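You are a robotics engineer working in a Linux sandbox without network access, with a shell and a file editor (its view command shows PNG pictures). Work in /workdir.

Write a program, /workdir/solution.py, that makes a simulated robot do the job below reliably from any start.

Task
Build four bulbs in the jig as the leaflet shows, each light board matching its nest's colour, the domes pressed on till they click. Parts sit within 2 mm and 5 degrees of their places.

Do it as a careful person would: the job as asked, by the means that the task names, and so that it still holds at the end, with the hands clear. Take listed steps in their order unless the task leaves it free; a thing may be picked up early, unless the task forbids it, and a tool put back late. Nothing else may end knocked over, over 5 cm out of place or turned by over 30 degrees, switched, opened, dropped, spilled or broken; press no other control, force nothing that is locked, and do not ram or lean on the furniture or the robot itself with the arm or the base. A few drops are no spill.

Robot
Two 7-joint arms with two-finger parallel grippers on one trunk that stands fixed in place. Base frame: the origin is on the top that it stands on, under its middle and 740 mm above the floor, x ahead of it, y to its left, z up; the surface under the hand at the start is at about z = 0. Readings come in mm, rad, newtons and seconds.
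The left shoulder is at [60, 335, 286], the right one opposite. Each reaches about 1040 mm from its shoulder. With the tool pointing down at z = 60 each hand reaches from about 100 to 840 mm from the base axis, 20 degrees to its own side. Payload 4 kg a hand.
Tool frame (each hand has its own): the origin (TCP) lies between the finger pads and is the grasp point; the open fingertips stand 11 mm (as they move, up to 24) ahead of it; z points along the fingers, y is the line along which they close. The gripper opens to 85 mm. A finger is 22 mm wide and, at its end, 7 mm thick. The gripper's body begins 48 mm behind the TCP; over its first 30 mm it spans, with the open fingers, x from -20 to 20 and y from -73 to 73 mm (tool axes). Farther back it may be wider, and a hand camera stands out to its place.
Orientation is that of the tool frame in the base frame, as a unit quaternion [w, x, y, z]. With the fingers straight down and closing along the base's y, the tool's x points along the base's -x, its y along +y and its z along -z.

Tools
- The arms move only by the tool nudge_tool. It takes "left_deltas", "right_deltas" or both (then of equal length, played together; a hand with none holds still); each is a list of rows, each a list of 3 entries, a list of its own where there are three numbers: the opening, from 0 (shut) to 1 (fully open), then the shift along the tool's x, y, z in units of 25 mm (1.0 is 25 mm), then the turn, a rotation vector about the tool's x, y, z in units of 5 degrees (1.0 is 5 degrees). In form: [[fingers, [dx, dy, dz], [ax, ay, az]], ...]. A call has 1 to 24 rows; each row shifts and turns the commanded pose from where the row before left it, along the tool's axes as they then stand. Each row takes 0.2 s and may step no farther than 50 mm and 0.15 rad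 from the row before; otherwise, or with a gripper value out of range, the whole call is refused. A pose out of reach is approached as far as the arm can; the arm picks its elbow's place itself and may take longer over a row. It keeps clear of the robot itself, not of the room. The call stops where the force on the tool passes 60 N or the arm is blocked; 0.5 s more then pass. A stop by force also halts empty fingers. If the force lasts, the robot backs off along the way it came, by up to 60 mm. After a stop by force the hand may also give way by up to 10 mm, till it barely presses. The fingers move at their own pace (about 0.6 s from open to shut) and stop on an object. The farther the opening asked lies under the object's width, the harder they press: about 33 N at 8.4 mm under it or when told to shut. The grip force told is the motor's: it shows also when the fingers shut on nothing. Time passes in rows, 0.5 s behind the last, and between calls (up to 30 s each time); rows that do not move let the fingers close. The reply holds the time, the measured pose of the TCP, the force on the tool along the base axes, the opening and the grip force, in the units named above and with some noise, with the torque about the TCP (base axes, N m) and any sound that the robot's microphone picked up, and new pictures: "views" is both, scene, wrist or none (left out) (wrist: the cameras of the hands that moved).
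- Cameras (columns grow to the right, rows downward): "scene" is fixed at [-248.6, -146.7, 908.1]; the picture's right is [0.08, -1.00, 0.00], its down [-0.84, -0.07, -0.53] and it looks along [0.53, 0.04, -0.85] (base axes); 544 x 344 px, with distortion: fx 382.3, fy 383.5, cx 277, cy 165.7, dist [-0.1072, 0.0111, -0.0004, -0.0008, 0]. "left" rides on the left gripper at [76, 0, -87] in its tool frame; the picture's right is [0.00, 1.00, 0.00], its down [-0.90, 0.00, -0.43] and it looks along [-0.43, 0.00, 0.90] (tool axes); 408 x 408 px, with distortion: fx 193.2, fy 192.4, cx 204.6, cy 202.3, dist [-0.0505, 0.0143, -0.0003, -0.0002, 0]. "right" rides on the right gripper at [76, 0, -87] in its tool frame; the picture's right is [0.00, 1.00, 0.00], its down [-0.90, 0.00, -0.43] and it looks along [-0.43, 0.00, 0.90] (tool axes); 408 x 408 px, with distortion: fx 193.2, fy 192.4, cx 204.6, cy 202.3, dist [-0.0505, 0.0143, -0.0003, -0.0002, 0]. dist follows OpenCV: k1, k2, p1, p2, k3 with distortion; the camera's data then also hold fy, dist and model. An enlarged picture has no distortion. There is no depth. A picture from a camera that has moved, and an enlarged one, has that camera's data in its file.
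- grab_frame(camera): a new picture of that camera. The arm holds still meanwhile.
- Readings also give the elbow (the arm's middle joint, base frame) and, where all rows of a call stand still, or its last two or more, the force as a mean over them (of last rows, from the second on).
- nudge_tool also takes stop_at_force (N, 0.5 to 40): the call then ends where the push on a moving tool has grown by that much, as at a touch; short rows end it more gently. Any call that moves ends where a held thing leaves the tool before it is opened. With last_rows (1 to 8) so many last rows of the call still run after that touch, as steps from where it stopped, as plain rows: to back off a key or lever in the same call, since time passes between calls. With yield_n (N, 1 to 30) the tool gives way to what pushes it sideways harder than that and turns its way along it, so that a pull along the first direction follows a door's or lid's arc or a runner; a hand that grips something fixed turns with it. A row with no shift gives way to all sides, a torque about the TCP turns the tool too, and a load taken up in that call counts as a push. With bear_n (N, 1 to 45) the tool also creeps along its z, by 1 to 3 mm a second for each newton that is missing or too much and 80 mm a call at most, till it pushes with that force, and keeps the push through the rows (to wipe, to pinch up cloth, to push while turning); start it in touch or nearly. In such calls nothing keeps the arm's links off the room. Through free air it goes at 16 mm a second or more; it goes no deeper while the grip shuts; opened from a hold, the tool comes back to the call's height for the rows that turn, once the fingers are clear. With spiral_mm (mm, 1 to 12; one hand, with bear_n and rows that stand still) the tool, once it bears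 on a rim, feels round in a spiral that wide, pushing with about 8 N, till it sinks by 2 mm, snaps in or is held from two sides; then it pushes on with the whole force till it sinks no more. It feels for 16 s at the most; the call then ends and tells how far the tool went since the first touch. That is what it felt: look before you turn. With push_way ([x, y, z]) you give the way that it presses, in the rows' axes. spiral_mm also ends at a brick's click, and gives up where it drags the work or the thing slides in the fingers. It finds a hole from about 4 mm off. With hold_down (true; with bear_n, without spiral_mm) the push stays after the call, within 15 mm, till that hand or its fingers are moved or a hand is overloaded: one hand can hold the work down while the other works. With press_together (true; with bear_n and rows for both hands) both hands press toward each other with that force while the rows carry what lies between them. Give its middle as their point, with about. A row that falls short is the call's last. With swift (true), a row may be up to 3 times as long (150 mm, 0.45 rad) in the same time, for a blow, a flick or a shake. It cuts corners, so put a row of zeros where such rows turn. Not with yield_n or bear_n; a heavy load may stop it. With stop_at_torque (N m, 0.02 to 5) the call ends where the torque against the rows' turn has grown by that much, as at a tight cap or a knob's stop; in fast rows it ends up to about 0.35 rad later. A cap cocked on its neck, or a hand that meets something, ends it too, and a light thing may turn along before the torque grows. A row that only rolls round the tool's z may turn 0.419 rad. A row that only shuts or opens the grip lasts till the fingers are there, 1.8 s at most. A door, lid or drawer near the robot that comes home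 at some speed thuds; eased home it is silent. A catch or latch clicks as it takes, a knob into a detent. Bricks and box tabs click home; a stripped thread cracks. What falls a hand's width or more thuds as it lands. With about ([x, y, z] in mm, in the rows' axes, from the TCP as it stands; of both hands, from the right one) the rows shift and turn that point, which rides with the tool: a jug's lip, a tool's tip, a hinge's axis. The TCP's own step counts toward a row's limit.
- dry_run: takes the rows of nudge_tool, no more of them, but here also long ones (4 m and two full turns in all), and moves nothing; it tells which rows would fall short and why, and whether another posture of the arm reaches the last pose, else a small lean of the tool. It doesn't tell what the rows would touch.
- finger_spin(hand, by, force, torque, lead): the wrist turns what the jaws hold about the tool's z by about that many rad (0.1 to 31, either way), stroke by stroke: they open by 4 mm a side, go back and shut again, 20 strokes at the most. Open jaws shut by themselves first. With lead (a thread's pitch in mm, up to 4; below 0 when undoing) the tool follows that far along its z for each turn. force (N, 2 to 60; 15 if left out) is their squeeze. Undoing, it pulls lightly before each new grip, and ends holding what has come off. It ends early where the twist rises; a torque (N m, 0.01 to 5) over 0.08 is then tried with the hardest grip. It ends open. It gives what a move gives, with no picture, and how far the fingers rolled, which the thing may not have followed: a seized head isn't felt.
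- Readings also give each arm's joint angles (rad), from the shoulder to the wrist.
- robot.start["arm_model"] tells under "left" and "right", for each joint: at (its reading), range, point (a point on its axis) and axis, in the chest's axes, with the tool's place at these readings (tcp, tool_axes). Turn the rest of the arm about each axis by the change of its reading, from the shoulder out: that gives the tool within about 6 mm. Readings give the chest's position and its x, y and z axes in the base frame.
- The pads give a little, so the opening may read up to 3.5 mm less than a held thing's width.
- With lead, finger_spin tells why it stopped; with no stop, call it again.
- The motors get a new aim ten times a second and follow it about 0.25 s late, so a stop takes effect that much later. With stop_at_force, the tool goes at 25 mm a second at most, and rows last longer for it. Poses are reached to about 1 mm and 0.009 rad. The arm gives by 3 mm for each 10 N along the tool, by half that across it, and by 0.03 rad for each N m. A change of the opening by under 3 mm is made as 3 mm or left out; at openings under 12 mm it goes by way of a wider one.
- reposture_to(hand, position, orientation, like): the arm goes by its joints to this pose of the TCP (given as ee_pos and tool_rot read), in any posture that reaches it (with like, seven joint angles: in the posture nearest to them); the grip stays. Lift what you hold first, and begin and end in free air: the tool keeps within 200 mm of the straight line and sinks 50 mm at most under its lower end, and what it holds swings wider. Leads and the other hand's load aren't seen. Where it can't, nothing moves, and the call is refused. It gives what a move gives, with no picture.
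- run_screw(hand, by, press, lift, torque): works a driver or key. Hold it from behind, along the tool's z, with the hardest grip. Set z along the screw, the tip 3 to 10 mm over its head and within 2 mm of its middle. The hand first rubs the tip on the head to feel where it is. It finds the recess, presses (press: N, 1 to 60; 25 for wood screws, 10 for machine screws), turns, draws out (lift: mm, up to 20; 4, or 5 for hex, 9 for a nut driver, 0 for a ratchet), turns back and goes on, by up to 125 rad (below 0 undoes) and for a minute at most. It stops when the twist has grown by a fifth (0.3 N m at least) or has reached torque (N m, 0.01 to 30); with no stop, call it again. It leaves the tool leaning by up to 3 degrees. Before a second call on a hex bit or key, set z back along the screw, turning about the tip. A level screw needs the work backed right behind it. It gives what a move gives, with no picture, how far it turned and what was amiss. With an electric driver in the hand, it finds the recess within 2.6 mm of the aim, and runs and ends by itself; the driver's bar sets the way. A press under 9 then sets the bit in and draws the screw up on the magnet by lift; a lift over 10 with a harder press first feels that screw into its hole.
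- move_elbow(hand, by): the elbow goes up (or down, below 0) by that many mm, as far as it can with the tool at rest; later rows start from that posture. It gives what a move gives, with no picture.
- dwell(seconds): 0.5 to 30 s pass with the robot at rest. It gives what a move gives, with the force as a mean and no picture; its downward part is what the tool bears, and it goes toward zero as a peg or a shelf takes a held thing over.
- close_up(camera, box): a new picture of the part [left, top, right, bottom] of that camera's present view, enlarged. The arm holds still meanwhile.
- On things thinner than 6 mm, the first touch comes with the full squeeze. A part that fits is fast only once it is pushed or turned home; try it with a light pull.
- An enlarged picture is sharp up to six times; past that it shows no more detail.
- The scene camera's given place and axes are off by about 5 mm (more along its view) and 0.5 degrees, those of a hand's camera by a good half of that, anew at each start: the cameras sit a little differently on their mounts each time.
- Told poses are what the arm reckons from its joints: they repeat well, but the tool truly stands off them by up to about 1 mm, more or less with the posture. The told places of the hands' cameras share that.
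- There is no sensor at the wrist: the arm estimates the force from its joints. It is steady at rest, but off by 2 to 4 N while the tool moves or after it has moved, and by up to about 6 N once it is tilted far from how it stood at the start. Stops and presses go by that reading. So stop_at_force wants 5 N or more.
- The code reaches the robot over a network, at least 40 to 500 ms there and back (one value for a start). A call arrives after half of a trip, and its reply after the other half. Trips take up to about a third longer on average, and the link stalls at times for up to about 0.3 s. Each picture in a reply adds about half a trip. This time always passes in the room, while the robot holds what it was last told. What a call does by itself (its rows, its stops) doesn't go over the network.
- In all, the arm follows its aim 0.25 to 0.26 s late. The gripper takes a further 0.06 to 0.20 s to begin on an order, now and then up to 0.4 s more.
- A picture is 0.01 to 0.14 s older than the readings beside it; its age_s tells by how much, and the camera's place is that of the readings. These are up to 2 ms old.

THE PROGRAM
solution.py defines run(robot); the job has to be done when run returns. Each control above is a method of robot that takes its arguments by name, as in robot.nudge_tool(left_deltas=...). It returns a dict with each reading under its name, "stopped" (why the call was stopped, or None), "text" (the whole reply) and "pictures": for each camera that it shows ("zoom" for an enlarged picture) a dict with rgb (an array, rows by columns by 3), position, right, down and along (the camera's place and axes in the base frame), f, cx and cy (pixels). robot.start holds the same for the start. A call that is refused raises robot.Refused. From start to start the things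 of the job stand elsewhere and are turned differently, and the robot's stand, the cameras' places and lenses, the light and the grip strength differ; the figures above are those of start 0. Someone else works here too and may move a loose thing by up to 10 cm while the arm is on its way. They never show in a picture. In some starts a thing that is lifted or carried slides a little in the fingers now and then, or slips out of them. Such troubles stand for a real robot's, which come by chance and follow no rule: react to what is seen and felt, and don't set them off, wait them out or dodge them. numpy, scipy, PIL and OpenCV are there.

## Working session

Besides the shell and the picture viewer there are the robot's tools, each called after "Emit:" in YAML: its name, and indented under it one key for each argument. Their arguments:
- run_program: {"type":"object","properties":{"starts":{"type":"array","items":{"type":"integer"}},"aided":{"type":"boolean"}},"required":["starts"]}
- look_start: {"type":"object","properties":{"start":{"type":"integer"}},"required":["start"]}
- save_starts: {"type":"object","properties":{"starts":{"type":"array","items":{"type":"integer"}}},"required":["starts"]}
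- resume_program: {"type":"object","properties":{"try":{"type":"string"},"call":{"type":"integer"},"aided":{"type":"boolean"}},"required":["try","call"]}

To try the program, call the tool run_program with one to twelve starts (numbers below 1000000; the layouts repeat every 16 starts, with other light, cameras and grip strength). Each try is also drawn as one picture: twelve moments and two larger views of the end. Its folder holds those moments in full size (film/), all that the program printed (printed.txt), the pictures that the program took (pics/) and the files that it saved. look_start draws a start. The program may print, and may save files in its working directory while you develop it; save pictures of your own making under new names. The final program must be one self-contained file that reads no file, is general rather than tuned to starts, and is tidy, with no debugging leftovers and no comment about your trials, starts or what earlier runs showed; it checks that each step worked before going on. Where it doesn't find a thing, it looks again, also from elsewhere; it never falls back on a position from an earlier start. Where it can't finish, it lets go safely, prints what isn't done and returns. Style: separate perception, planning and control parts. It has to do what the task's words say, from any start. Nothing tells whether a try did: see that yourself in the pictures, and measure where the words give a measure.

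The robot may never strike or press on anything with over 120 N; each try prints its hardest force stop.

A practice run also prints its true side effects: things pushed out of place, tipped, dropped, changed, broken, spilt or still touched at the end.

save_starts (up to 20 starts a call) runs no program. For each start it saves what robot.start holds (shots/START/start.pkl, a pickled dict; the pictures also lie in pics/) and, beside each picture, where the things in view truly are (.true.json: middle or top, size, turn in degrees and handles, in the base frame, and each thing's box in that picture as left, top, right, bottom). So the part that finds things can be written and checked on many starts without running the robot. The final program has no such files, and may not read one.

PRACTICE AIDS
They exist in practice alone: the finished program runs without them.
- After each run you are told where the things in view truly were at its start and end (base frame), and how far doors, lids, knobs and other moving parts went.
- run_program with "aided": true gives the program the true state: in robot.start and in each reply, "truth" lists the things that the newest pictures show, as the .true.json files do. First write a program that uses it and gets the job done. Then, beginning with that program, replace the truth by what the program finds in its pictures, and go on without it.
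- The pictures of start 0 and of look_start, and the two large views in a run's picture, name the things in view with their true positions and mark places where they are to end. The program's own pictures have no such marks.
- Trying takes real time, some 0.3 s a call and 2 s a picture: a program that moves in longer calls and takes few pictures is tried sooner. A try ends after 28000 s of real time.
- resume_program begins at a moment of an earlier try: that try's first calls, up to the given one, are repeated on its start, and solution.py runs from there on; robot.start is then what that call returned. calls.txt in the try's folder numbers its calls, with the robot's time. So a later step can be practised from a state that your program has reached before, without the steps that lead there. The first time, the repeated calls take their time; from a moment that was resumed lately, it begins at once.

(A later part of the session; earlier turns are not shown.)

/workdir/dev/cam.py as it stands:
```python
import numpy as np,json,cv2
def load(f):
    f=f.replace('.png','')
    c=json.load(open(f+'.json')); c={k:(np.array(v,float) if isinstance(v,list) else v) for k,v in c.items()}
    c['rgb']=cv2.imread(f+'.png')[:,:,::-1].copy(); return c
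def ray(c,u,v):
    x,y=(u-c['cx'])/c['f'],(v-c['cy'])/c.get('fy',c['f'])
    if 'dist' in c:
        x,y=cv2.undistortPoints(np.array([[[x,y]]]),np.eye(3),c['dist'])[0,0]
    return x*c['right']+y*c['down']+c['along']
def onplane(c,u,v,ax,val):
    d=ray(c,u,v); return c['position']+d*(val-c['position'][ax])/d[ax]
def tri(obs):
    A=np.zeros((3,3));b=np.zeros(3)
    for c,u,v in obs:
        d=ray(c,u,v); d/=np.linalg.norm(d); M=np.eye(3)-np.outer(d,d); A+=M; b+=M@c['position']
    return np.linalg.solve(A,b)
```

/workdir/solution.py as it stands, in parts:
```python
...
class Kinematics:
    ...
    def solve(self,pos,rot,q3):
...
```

View /tmp/m.png

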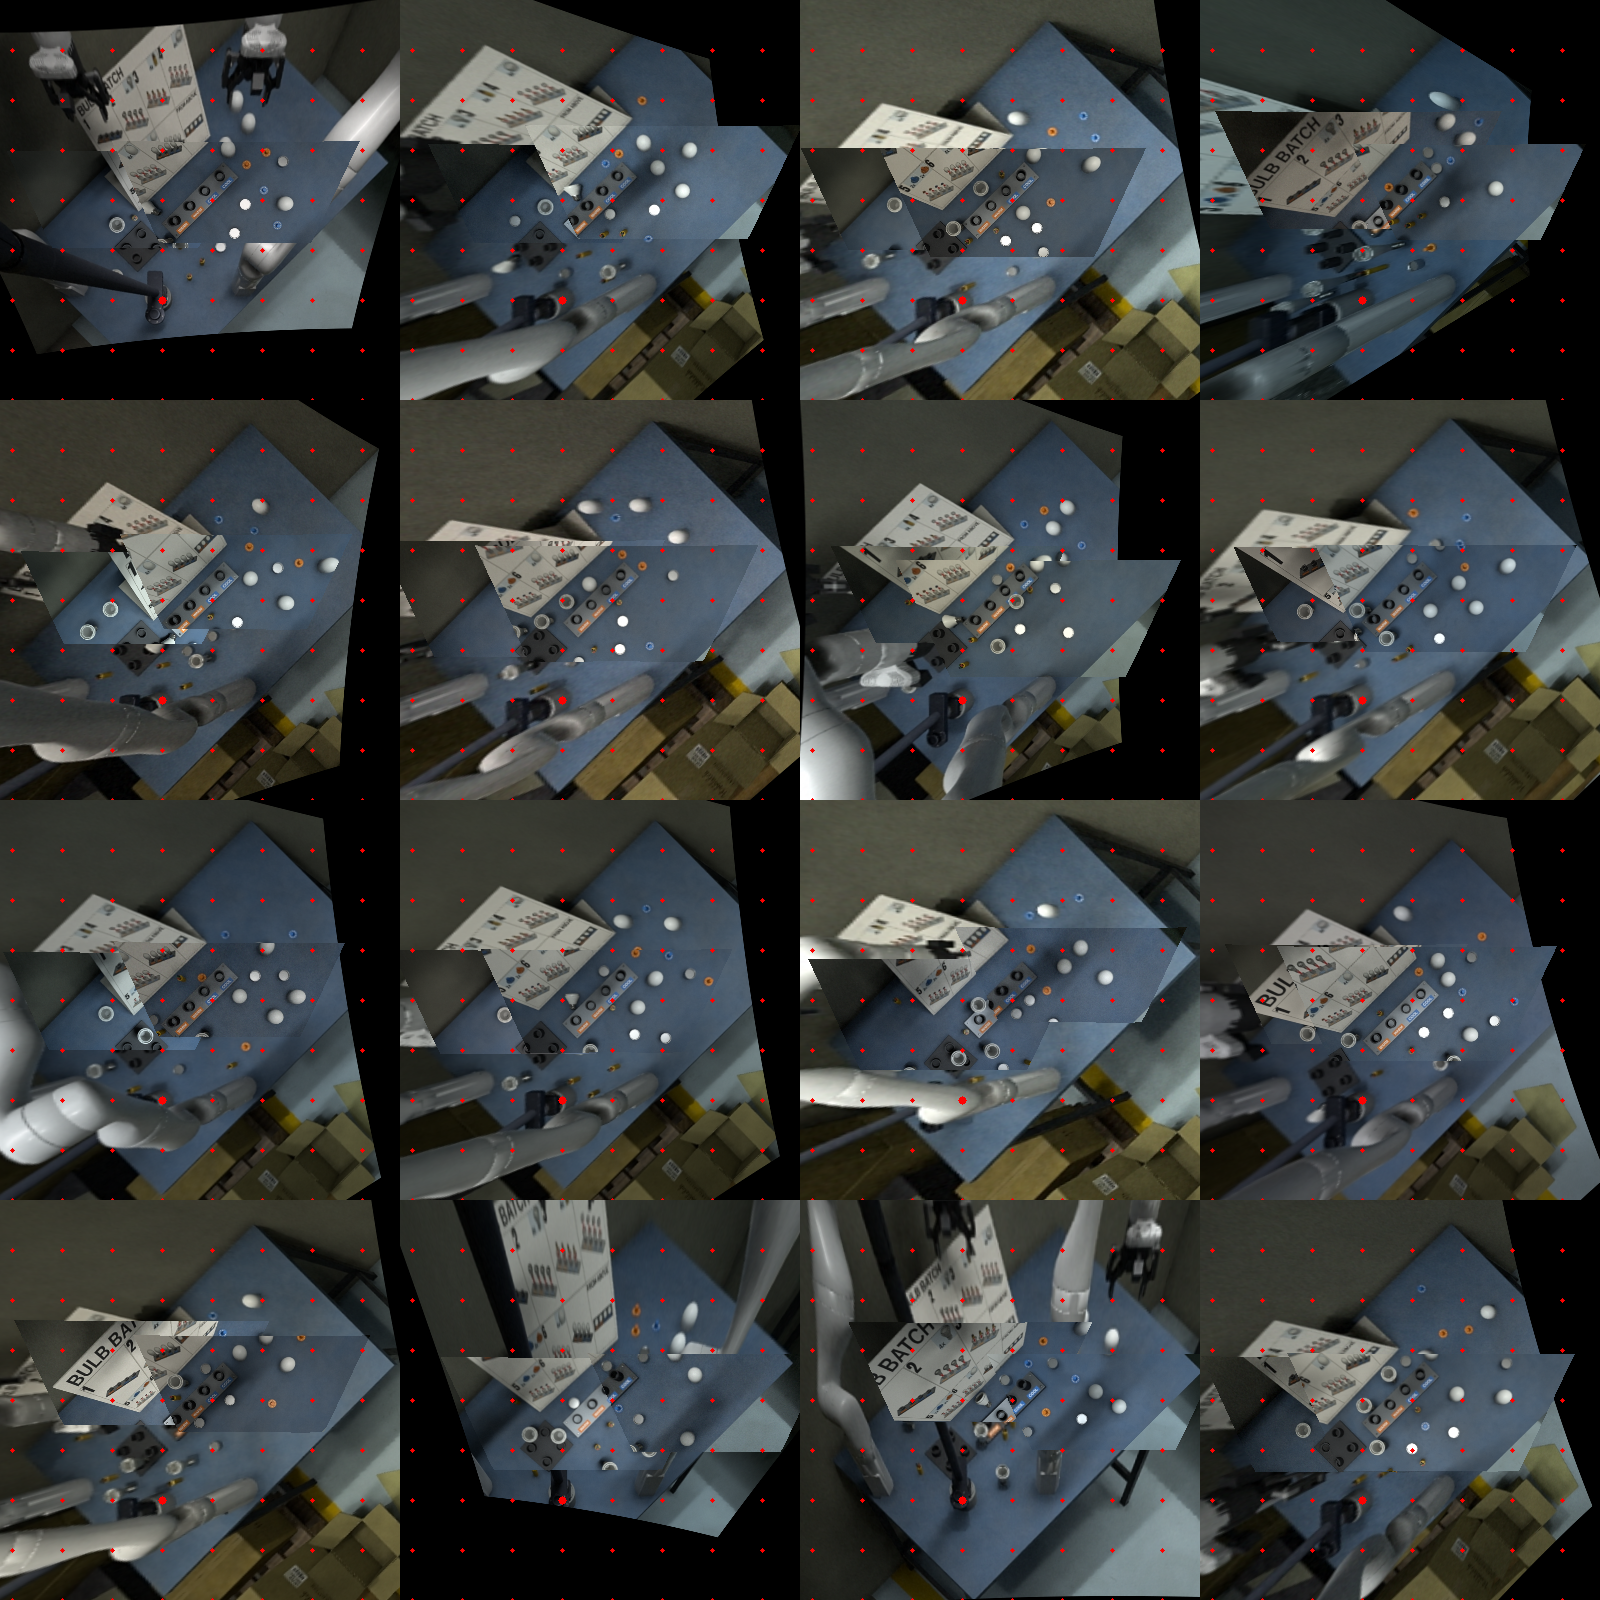

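```bash
cd /workdir
mkdir -p src; cat > src/a_head.py <<'EOF'
"""Builds four bulbs in the jig, step by step as the leaflet shows.

The file has five parts: models of the things, perception, planning, control and the job itself.
Lengths are in mm, angles in rad, forces in N; places are in the base frame unless said otherwise.
"""
import itertools
from dataclasses import dataclass, field

import cv2
import numpy as np
from scipy.optimize import least_squares
from scipy.spatial.transform import Rotation

# ======================================================================================
# Geometry
# ======================================================================================

X, Y, UP = np.eye(3)
TOOL_DOWN = np.diag([-1.0, 1.0, -1.0])


def unit(v):
    return v / np.maximum(np.linalg.norm(v, axis=-1, keepdims=True), 1e-12)


def wrap(angle):
    return (angle + np.pi) % (2 * np.pi) - np.pi


def turn(rotvec):
    return Rotation.from_rotvec(rotvec).as_matrix()


def heading(angle):
    return np.array([np.cos(angle), np.sin(angle), 0.0])


def angle_between(a, b):
    return float(np.arccos(np.clip(unit(a) @ unit(b), -1, 1)))


def turn_onto(a, b):
    """The smallest rotation that takes direction a to direction b."""
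    return turn(unit(np.cross(a, b) + 1e-12 * X) * angle_between(a, b))


def tool_axes(yaw, pitch=0.0):
    """Tool axes for a hand whose camera faces the heading yaw; pitch lifts the fingertips that way."""
    return turn(yaw * UP) @ TOOL_DOWN @ turn(-pitch * Y)


def flat_distance(a, b):
    return float(np.linalg.norm((a - b)[:2]))


@dataclass
class Pose:
    """A frame: its origin, and its axes as the columns of rot."""
    pos: np.ndarray
    rot: np.ndarray

    def __matmul__(self, other):
        return Pose(self.apply(other.pos), self.rot @ other.rot)

    def apply(self, points):
        return points @ self.rot.T + self.pos

    def local(self, points):
        return (points - self.pos) @ self.rot

    def inverse(self):
        return Pose(-self.pos @ self.rot, self.rot.T)

    def shifted(self, by):
        return Pose(self.pos + by, self.rot)

    @property
    def axis(self):
        return self.rot[:, 2]


def standing(x, y, z=0.0):
    return Pose(np.array([x, y, z], float), np.eye(3))


EOF
cat > src/b_models.py <<'EOF'
# ======================================================================================
# Models of the things
# ======================================================================================

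class Shape:
    """A round body, given by the (radius, height) outline of its half section, anticlockwise."""
    CELL = 0.25

    def __init__(self, outline, creases=()):
        self.outline = np.array(outline, float)
        self.creases = np.array(creases, float).reshape(-1, 2)
        self.radius, self.height = self.outline.max(0)
        mirrored = self.outline * [-1, 1]
        width = int((self.radius + 2) / self.CELL)
        solid = np.zeros((int((self.height + 4) / self.CELL), 2 * width), np.uint8)
        for half in (self.outline, mirrored):
            cv2.fillPoly(solid, [np.round((half + [0, 2]) / self.CELL + [width, 0]).astype(np.int32)], 1)
        self.solid = cv2.erode(solid, np.ones((3, 3), np.uint8))[:, width:].astype(bool)

    def contains(self, points):
        row = np.round((points[..., 2] + 2) / self.CELL).astype(int).clip(0, self.solid.shape[0] - 1)
        col = np.round(np.hypot(points[..., 0], points[..., 1]) / self.CELL).astype(int)
        return self.solid[row, col.clip(0, self.solid.shape[1] - 1)]

    def edges(self, eye, spacing):
        """Points and directions of the creases and outlines that are seen from eye (own frame)."""
        points, directions = [], []
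        side = np.diff(self.outline, axis=0)
        length = np.linalg.norm(side, axis=1)
        normal = side[:, ::-1] * [1, -1] / length[:, None]
        level = (normal * (self.outline[:-1] - [0, eye[2]])).sum(1)
        away, bearing = np.hypot(eye[0], eye[1]) + 1e-9, np.arctan2(eye[1], eye[0])

        def add_ring(radius, height, between=None):
            phi = np.linspace(-np.pi, np.pi, max(8, int(2 * np.pi * radius / spacing)), endpoint=False)
            if between:
                facing = [normal[k, 0] * away * np.cos(phi) > level[k] for k in between]
                phi = phi[facing[0] != facing[1]]
            c, s = np.cos(phi + bearing), np.sin(phi + bearing)
            points.append(np.stack([radius * c, radius * s, height + 0 * c], 1))
            directions.append(np.stack([-s, c, 0 * c], 1))

        for radius, height in self.creases:
            add_ring(radius, height)
        for k in range(1, len(side)):
            if not (np.abs(self.creases - self.outline[k]).sum(1) < 0.1).any():
                add_ring(*self.outline[k], between=(k - 1, k))
        for k in np.flatnonzero((normal[:, 0] > 0.05) & (np.abs(level) < np.abs(normal[:, 0]) * away)):
            count = max(1, int(length[k] / spacing))
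            along = self.outline[k] + side[k] * (np.arange(count)[:, None] + 0.5) / count
            for sign in (-1, 1):
                out = heading(bearing + sign * np.arccos(level[k] / (normal[k, 0] * away)))
                points.append(along[:, :1] * out + along[:, 1:] * UP)
                directions.append(np.tile(unit(side[k, 0] * out + side[k, 1] * UP), (count, 1)))
        points, directions = np.vstack(points), np.vstack(directions)
        sight = unit(eye - points)
        hidden = self.contains(points[:, None] + sight[:, None] * np.arange(0.8, 70, 0.8)[:, None]).any(1)
        keep = ~hidden & (np.abs((sight * directions).sum(1)) < 0.97)
        return points[keep], directions[keep]


def dome_outline():
    arc = np.radians(np.arange(0, 91, 7.5))
    return [(0, 0), (26.3, 0), (27.1, 6), (27.5, 12)] + list(zip(27.5 * np.cos(arc), 17 + 27.5 * np.sin(arc)))


SHAPES = {
    "nest": Shape([(14, 0), (19, 0), (19, 20), (15.5, 20), (14, 17), (14, 0)], [(19, 20), (15.5, 20)]),
    "housing": Shape([(0, 0), (8, 0), (13, 4.5), (13, 24), (18, 36), (26, 54), (26, 56), (23.2, 56),
                      (23.2, 61), (22.4, 62), (21.3, 62), (20.6, 61), (20.6, 56), (17.6, 56), (10.5, 28),
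                      (10.5, 12), (0, 12)],
                     [(26, 56), (22.4, 62), (21.3, 62), (20.6, 56), (17.6, 56)]),
    "driver": Shape([(0, 0), (9, 0), (10, 1), (10, 29.3), (8, 30), (8, 39), (0, 39)], [(10, 29.3)]),
    "sink": Shape([(0, 0), (20, 0), (20, 14), (18.4, 14), (17.6, 13), (17.6, 11), (0, 11)],
                  [(20, 14), (18.4, 14), (17.6, 11)]),
    "board": Shape([(0, 0), (17, 0), (17, 1.6), (7, 1.6), (7, 12.6), (6.3, 13.4), (0, 13.4)],
                   [(17, 1.6), (6.3, 13.4), (7, 1.6)]),
    "dome": Shape(dome_outline()),
}


EOF
cat > src/c_fit.py <<'EOF'
# ======================================================================================
# Perception: pictures, and fitting a shape to their edges
# ======================================================================================

class View:
    """An enlarged (distortion-free) picture, with the camera's told and corrected frames."""
    DIRECTIONS = 12

    def __init__(self, picture, correction=None):
        self.rgb = np.asarray(picture["rgb"])
        self.focal = float(picture["f"])
        self.centre = np.array([picture["cx"], picture["cy"]], float)
        self.told = camera_frame(picture)
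        self.camera = self.told @ correction if correction else self.told
        self.log = cv2.GaussianBlur(np.log(self.rgb.astype(np.float32) + 12), (0, 0), 0.9)
        gx, gy = (cv2.Sobel(self.log, cv2.CV_32F, *d, scale=1 / 8) for d in ((1, 0), (0, 1)))
        self.tensor = np.stack([(gx * gx).mean(2), (gx * gy).mean(2), (gy * gy).mean(2)], 2)
        self.grain = max(0.012, 3 * float(np.sqrt(np.median(self.tensor[..., 0] + self.tensor[..., 2]))))
        angles = np.arange(self.DIRECTIONS) * np.pi / self.DIRECTIONS
        self.maps = np.stack([self.strength(self.tensor, np.cos(a), np.sin(a)) for a in angles])
        self.maps[:, [0, -1]] = self.maps[:, :, [0, -1]] = 0

    def strength(self, tensor, nx, ny):
        """How plain an edge with the normal (nx, ny) is, from 0 to 1."""
        across = tensor[..., 0] * nx * nx + 2 * tensor[..., 1] * nx * ny + tensor[..., 2] * ny * ny
        along = tensor[..., 0] + tensor[..., 2] - across
        contrast = np.maximum(np.sqrt(np.maximum(across, 0)) - np.sqrt(np.maximum(along, 0)), 0)
        return contrast / (contrast + self.grain)

    def project(self, points):
        local = self.camera.local(points)
        return self.centre + self.focal * local[..., :2] / np.maximum(local[..., 2:], 1e-6)

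    def ray(self, pixels):
        plane = (np.asarray(pixels, float) - self.centre) / self.focal
        return np.concatenate([plane, np.ones_like(plane[..., :1])], -1) @ self.camera.rot.T

    def on_level(self, pixels, height):
        ray = self.ray(pixels)
        return self.camera.pos + ray * (height - self.camera.pos[2]) / np.minimum(ray[..., 2:], -1e-6)

    def inside(self, pixels, margin=2):
        return ((pixels >= margin) & (pixels < np.array(self.rgb.shape[1::-1]) - 1 - margin)).all(-1)

    def sample(self, image, pixels):
        grid = np.atleast_2d(pixels.astype(np.float32)).reshape(-1, pixels.shape[-2], 2)
        values = cv2.remap(image, grid, None, cv2.INTER_LINEAR, borderMode=cv2.BORDER_REPLICATE)
        return values.reshape(pixels.shape[:-1] + image.shape[2:])

    def scale_at(self, point):
        """Pixels per mm."""
        return self.focal / self.camera.local(point)[2]


def camera_frame(picture):
    axes = np.array([picture[k] for k in ("right", "down", "along")], float).T
    return Pose(np.array(picture["position"], float), Rotation.from_matrix(axes).as_matrix())


@dataclass
class Outline:
    """Where a shape's edges should lie in a view."""
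    points: np.ndarray
    pixels: np.ndarray
    normals: np.ndarray


@dataclass
class Fit:
    """A shape's pose, the share of its edges that were found, and those edges."""
    pose: Pose
    support: float
    found: Outline = None


def outline_in(view, shape, pose, hidden=None, spacing=1.5):
    points, directions = shape.edges(pose.local(view.camera.pos), spacing)
    points, directions = pose.apply(points), directions @ pose.rot.T
    pixels = view.project(points)
    tangent = unit(view.project(points + 0.1 * directions) - pixels)
    keep = view.inside(pixels)
    if hidden:
        keep &= ~hidden(points)
    return Outline(points[keep], pixels[keep], tangent[keep, ::-1] * [1, -1])


def edge_scores(view, outline, shifts):
    """The mean edge strength along an outline, for each shift of it in the picture."""
    direction = np.arctan2(outline.normals[:, 1], outline.normals[:, 0])
    bins = np.round(direction * view.DIRECTIONS / np.pi).astype(int) % view.DIRECTIONS
    at = np.round(outline.pixels + shifts[:, None]).astype(int)
    rows, cols = at[..., 1].clip(0, view.rgb.shape[0] - 1), at[..., 0].clip(0, view.rgb.shape[1] - 1)
    return view.maps[bins, rows, cols].mean(1)


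def slide_to_edges(view, shape, pose, moves, reach, hidden):
    """Searches up to reach mm around pose for the shift that lays the outline on most edges."""
    middle = pose.apply(0.7 * shape.height * UP)
    scale = view.scale_at(middle)
    outline = outline_in(view, shape, pose, hidden, spacing=max(3.0, 2 / scale))
    if len(outline.points) < 8:
        return pose, 0.0
    steps = np.arange(-reach * scale, reach * scale + 0.01, 1.5 if scale > 2 else 1.0)
    shifts = np.stack(np.meshgrid(steps, steps), -1).reshape(-1, 2)
    scores = edge_scores(view, outline, shifts)
    slope = (view.project(middle + moves) - view.project(middle)).T
    return pose.shifted(np.linalg.pinv(slope) @ shifts[scores.argmax()] @ moves), float(scores.max())


def nearest_edges(view, outline, reach):
    """For each outline point: the offset along its normal to the best edge near by, and its strength."""
    steps = np.arange(-reach - 0.5, reach + 0.51, 0.5)
    tensor = view.sample(view.tensor, outline.pixels[:, None] + steps[:, None] * outline.normals[:, None])
    profile = view.strength(tensor, outline.normals[:, :1], outline.normals[:, 1:])
    profile = cv2.GaussianBlur(profile.astype(np.float32), (5, 1), 1.0, borderType=cv2.BORDER_REPLICATE)
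    before, here, after = profile[:, :-2], profile[:, 1:-1], profile[:, 2:]
    peaks = np.where((here >= before) & (here > after), here, 0)
    best = (peaks * np.exp(-(steps[1:-1] / reach) ** 2)).argmax(1)
    a, b, c = (v[np.arange(len(best)), best] for v in (before, here, after))
    fraction = np.clip(0.5 * (a - c) / np.minimum(a - 2 * b + c, -1e-6), -0.5, 0.5)
    return steps[1:-1][best] + 0.5 * fraction, peaks[np.arange(len(best)), best]


def fit_shape(view, shape, pose, moves, turns=(), reach=0.0, hidden=None):
    """Moves a shape along the directions moves, and about the axes turns, onto the picture's edges."""
    moves, turns = np.array(moves, float), np.array(turns, float).reshape(-1, 3)
    if reach:
        pose, _ = slide_to_edges(view, shape, pose, moves, reach, hidden)
    scale = view.scale_at(pose.pos)
    for window in (4.0, 4.0, 3.0, 2.5, 2.0, 2.0):
        outline = outline_in(view, shape, pose, hidden, spacing=max(1.2, 1.5 / scale))
        if len(outline.points) < 12:
            return Fit(pose, 0.0)
        offset, strength = nearest_edges(view, outline, max(1.5, window * min(1.0, scale / 4)))
        pivot = outline.points.mean(0)
        motions = [m + 0 * outline.points for m in moves]
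        motions += [np.cross(t, outline.points - pivot) / shape.radius for t in turns]
        slope = np.stack([((view.project(outline.points + 0.1 * m) - outline.pixels) * outline.normals).sum(1)
                          for m in motions], 1) / 0.1
        step = np.zeros(len(motions))
        for _ in range(4):
            weight = strength ** 2 / (1 + ((offset - slope @ step) / (0.3 * window)) ** 2)
            step = np.linalg.solve((slope.T * weight) @ slope + 0.02 * scale ** 2 * np.eye(len(step)),
                                   (slope.T * weight) @ offset)
        rot = turn(step[len(moves):] @ turns / shape.radius)
        pose = Pose(pivot + rot @ (pose.pos - pivot) + step[:len(moves)] @ moves, rot @ pose.rot)
    good = (strength > 0.3) & (np.abs(offset - slope @ step) < max(0.8, 0.25 * scale))
    found = outline.pixels + offset[:, None] * outline.normals
    return Fit(pose, float(good.mean()), Outline(outline.points[good], found[good], outline.normals[good]))


EOF
cat > dev/util.py <<'EOF'
import sys,glob,json,pickle,time
sys.path.insert(0,'/workdir/dev')
for _f in sorted(glob.glob('/workdir/src/*.py')): exec(compile(open(_f).read(),_f,'exec'))
from cam import load
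np.set_printoptions(precision=2,suppress=True,linewidth=160)
def draw(view,items,gamma=0.7,s=2,hidden=None):
    im=cv2.resize((255*(view.rgb/255.)**gamma).astype(np.uint8),None,fx=s,fy=s,interpolation=cv2.INTER_CUBIC)
    for shape,pose in items:
        o=outline_in(view,shape,pose,hidden,max(1.5,3/view.scale_at(pose.pos)))
        for u,v in o.pixels: cv2.circle(im,(int((u+.5)*s),int((v+.5)*s)),1 if s>1 else 0,(255,0,0),-1)
    return im
def show(ims,cols,out='/tmp/m.png'):
    h=max(i.shape[0] for i in ims); w=max(i.shape[1] for i in ims)
    W=np.zeros((h*((len(ims)+cols-1)//cols),w*cols,3),np.uint8)
    for k,i in enumerate(ims): W[(k//cols)*h:(k//cols)*h+i.shape[0],(k%cols)*w:(k%cols)*w+i.shape[1]]=i
    cv2.imwrite(out,W[:,:,::-1])
EOF
cat > dev/t1.py <<'EOF'
from util import *
a='runs/003_start0/pics/';b='runs/006_start0/pics/';c='runs/004_start0/pics/'
L=[('board',(442,-400),[a+'003',a+'005']),('sink',(386,-325),[a+'008',a+'010']),('housing',(243,-34),[a+'012',a+'015',b+'027']),('driver',(209,-81),[a+'017',a+'019',b+'031']),('dome',(390,-475),[b+'011',b+'008'])]
ims=[]
for n,xy,fs in L:
    for f in fs:
        t=time.time(); v=View(load(f+'_zoom')); r=fit_shape(v,SHAPES[n],standing(*xy),[X,Y,UP],reach=6)
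        print(n,r.pose.pos,round(r.support,2),round(v.grain,3),round(time.time()-t,2))
        ims.append(draw(v,[(SHAPES[n],r.pose)])[140:-100,120:-120] if n!='housing' else cv2.resize(draw(v,[(SHAPES[n],r.pose)])[100:,50:-50],(576,576)))
show(ims,3)
EOF
python3 dev/t1.py
```

```text
board [ 440.83 -401.88    0.98] 0.84 0.021 0.1
board [ 441.27 -401.99    1.52] 1.0 0.017 0.08
sink [ 384.14 -327.17    3.  ] 0.87 0.022 0.07
sink [ 385.28 -327.27    3.6 ] 1.0 0.023 0.06
housing [243.81 -36.46   2.02] 0.74 0.045 0.09
housing [244.13 -36.04   2.33] 0.97 0.025 0.07
housing [245.03 -35.82   1.92] 0.79 0.034 0.09
driver [210.05 -82.42  -1.39] 0.68 0.037 0.05
driver [209.92 -83.01  -0.13] 0.64 0.018 0.05
driver [204.9  -79.42  -4.68] 0.75 0.021 0.06
dome [ 389.83 -477.42    2.12] 0.87 0.02 0.06
dome [ 389.55 -477.08    1.11] 0.66 0.03 0.05
```

View /tmp/m.png

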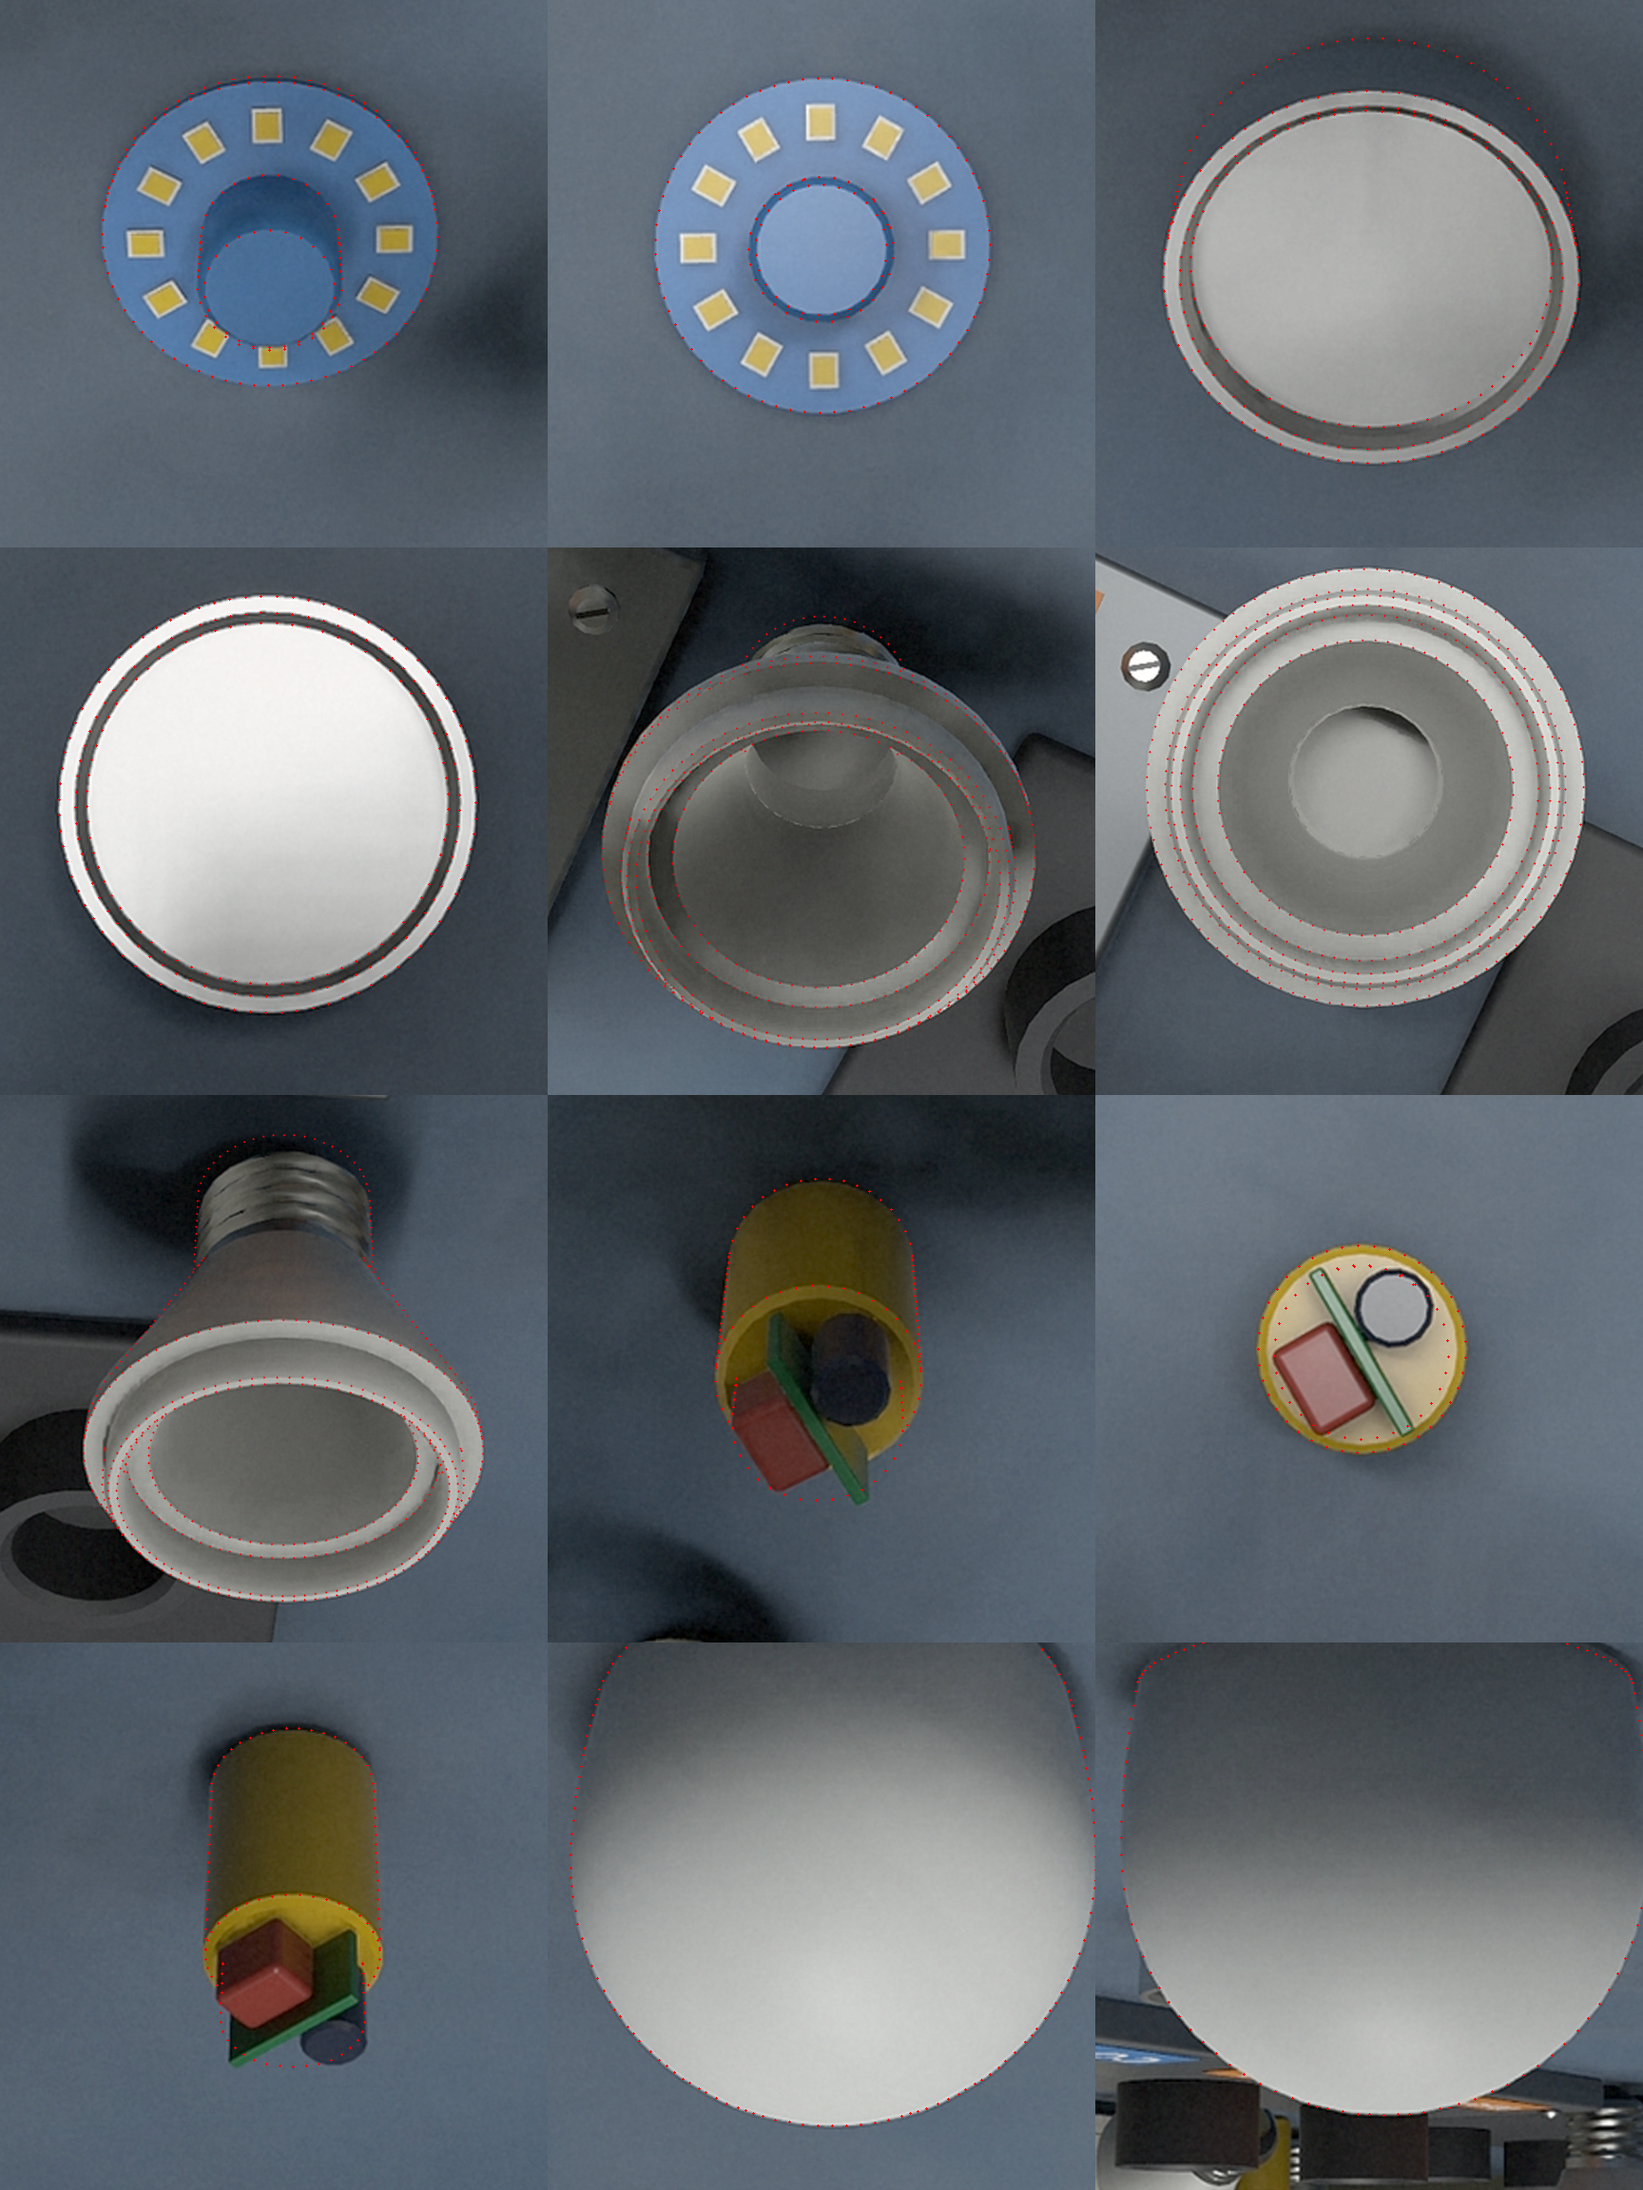

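```bash
cd /workdir; cat > dev/t2.py <<'EOF'
from util import *
from scipy.ndimage import maximum_filter
a='runs/003_start0/pics/';b='runs/006_start0/pics/';c='runs/004_start0/pics/'
def scan(vs,rr,zz,n=14):
    R,Z=np.meshgrid(np.arange(*rr,0.1),np.arange(*zz,0.2)); E=[]
    phi=np.linspace(0,2*np.pi,90,endpoint=False); o=np.stack([np.cos(phi),np.sin(phi),0*phi],1); t=np.stack([-o[:,1],o[:,0],0*phi],1)
    for v,pose in vs:
        P=pose.apply(R.reshape(-1,1,1)*o+Z.reshape(-1,1,1)*UP); uv=v.project(P); T=unit(v.project(P+.1*t)-uv)
        s=np.concatenate([v.strength(v.sample(v.tensor,uv[i:i+20000]),T[i:i+20000,:,1],-T[i:i+20000,:,0]) for i in range(0,len(uv),20000)])
        E.append((s**2).mean(1).reshape(R.shape))
    S=np.exp(np.mean(np.log(np.array(E)+.01),0))
    pk=np.argwhere(S==maximum_filter(S,(9,5))); pk=sorted(pk,key=lambda p:-S[tuple(p)])[:n]
    print('  ',[(round(float(R[tuple(p)]),1),round(float(Z[tuple(p)]),1),round(float(S[tuple(p)]),2)) for p in pk])
if __name__=='__main__':
  for n,xy,fs,rr,zz in [('board',(442,-400),[a+'003',a+'005'],(4,18),(-1,15)),('sink',(386,-325),[a+'008',a+'010'],(15,21),(-1,16)),('housing',(243,-34),[a+'012',a+'015',b+'027'],(16,27),(50,64)),('housing',(243,-34),[a+'012',a+'015'],(8,14),(5,45)),('driver',(209,-81),[a+'017',a+'019'],(7,11),(-1,33))]:
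    vs=[]
    for f in fs:
        v=View(load(f+'_zoom')); vs.append((v,fit_shape(v,SHAPES[n],standing(*xy),[X,Y,UP],reach=6).pose))
    print(n); scan(vs,rr,zz,9)
  ims=[]
  v=View(load(c+'101_zoom')); N=[v.on_level(np.array(p),28) for p in [(93,203),(338,182)]]; print(N,flat_distance(*N))
  vs=[]
  for f in ['099','101','103']:
    v=View(load(c+f+'_zoom')); it=[]
    for p in N:
        r=fit_shape(v,SHAPES['nest'],standing(*p[:2],8),[X,Y,UP],reach=10); print(r.pose.pos,r.support); it.append((SHAPES['nest'],r.pose)); vs.append((v,r.pose))
    ims.append(draw(v,it,s=1))
  scan(vs,(12,21),(-3,23))
  show(ims,3)
EOF
python3 dev/t2.py
```

```text
board
   [(17.0, 1.6, 0.78), (6.3, 13.4, 0.74), (6.9, 12.4, 0.61), (6.9, 1.2, 0.55), (10.7, 2.4, 0.41), (7.2, 6.4, 0.39), (16.5, 7.4, 0.33), (14.5, 2.4, 0.33), (10.5, 10.2, 0.3)]
sink
   [(20.0, 14.0, 0.9), (18.5, 14.0, 0.88), (17.5, 11.0, 0.82), (18.7, 9.6, 0.69), (17.9, 8.4, 0.64), (17.4, 15.8, 0.56), (20.9, 4.8, 0.52), (19.8, -1.0, 0.35), (19.6, 0.6, 0.34)]
housing
   [(26.1, 56.2, 0.62), (17.5, 56.0, 0.6), (21.3, 62.0, 0.55), (22.4, 62.0, 0.55), (23.1, 61.2, 0.49), (20.4, 56.2, 0.41), (23.1, 56.2, 0.39), (20.6, 61.2, 0.39), (23.4, 59.0, 0.35)]
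housing
   [(10.3, 27.0, 0.26), (10.0, 35.6, 0.25), (10.7, 26.0, 0.25), (12.3, 5.8, 0.23), (10.3, 14.8, 0.22), (8.2, 31.2, 0.21), (10.4, 11.8, 0.17), (11.0, 13.2, 0.16), (11.7, 11.0, 0.16)]
driver
   [(10.1, 29.4, 0.63), (9.2, 30.6, 0.63), (9.6, 31.6, 0.56), (9.4, 27.6, 0.49), (10.4, 3.2, 0.46), (10.0, 20.8, 0.39), (10.3, 11.0, 0.35), (10.3, 15.4, 0.34), (10.4, 8.6, 0.34)]
[array([ 493.71, -230.6 ,   28.  ]), array([ 435.53, -171.78,   28.  ])] 82.7297471703759
[ 492.39 -230.57   13.85] 0.6029411764705882
[ 435.91 -173.6    13.59] 0.6323529411764706
[ 493.28 -229.9    14.19] 0.6041666666666666
[ 436.58 -173.     14.19] 0.6270491803278688
[ 491.68 -228.77   13.88] 0.6567164179104478
[ 435.1  -171.96   13.43] 0.65
   [(13.5, 18.0, 0.79), (19.0, 20.0, 0.79), (15.1, 20.2, 0.73), (18.8, -2.6, 0.52), (19.5, -0.6, 0.51), (15.4, 15.6, 0.51), (12.8, -0.6, 0.43), (13.3, 22.2, 0.37), (19.6, 11.8, 0.37), (19.6, 15.8, 0.35), (17.9, 12.4, 0.26), (17.6, 2.2, 0.14), (16.7, 22.8, 0.14), (14.7, 1.2, 0.08)]
```

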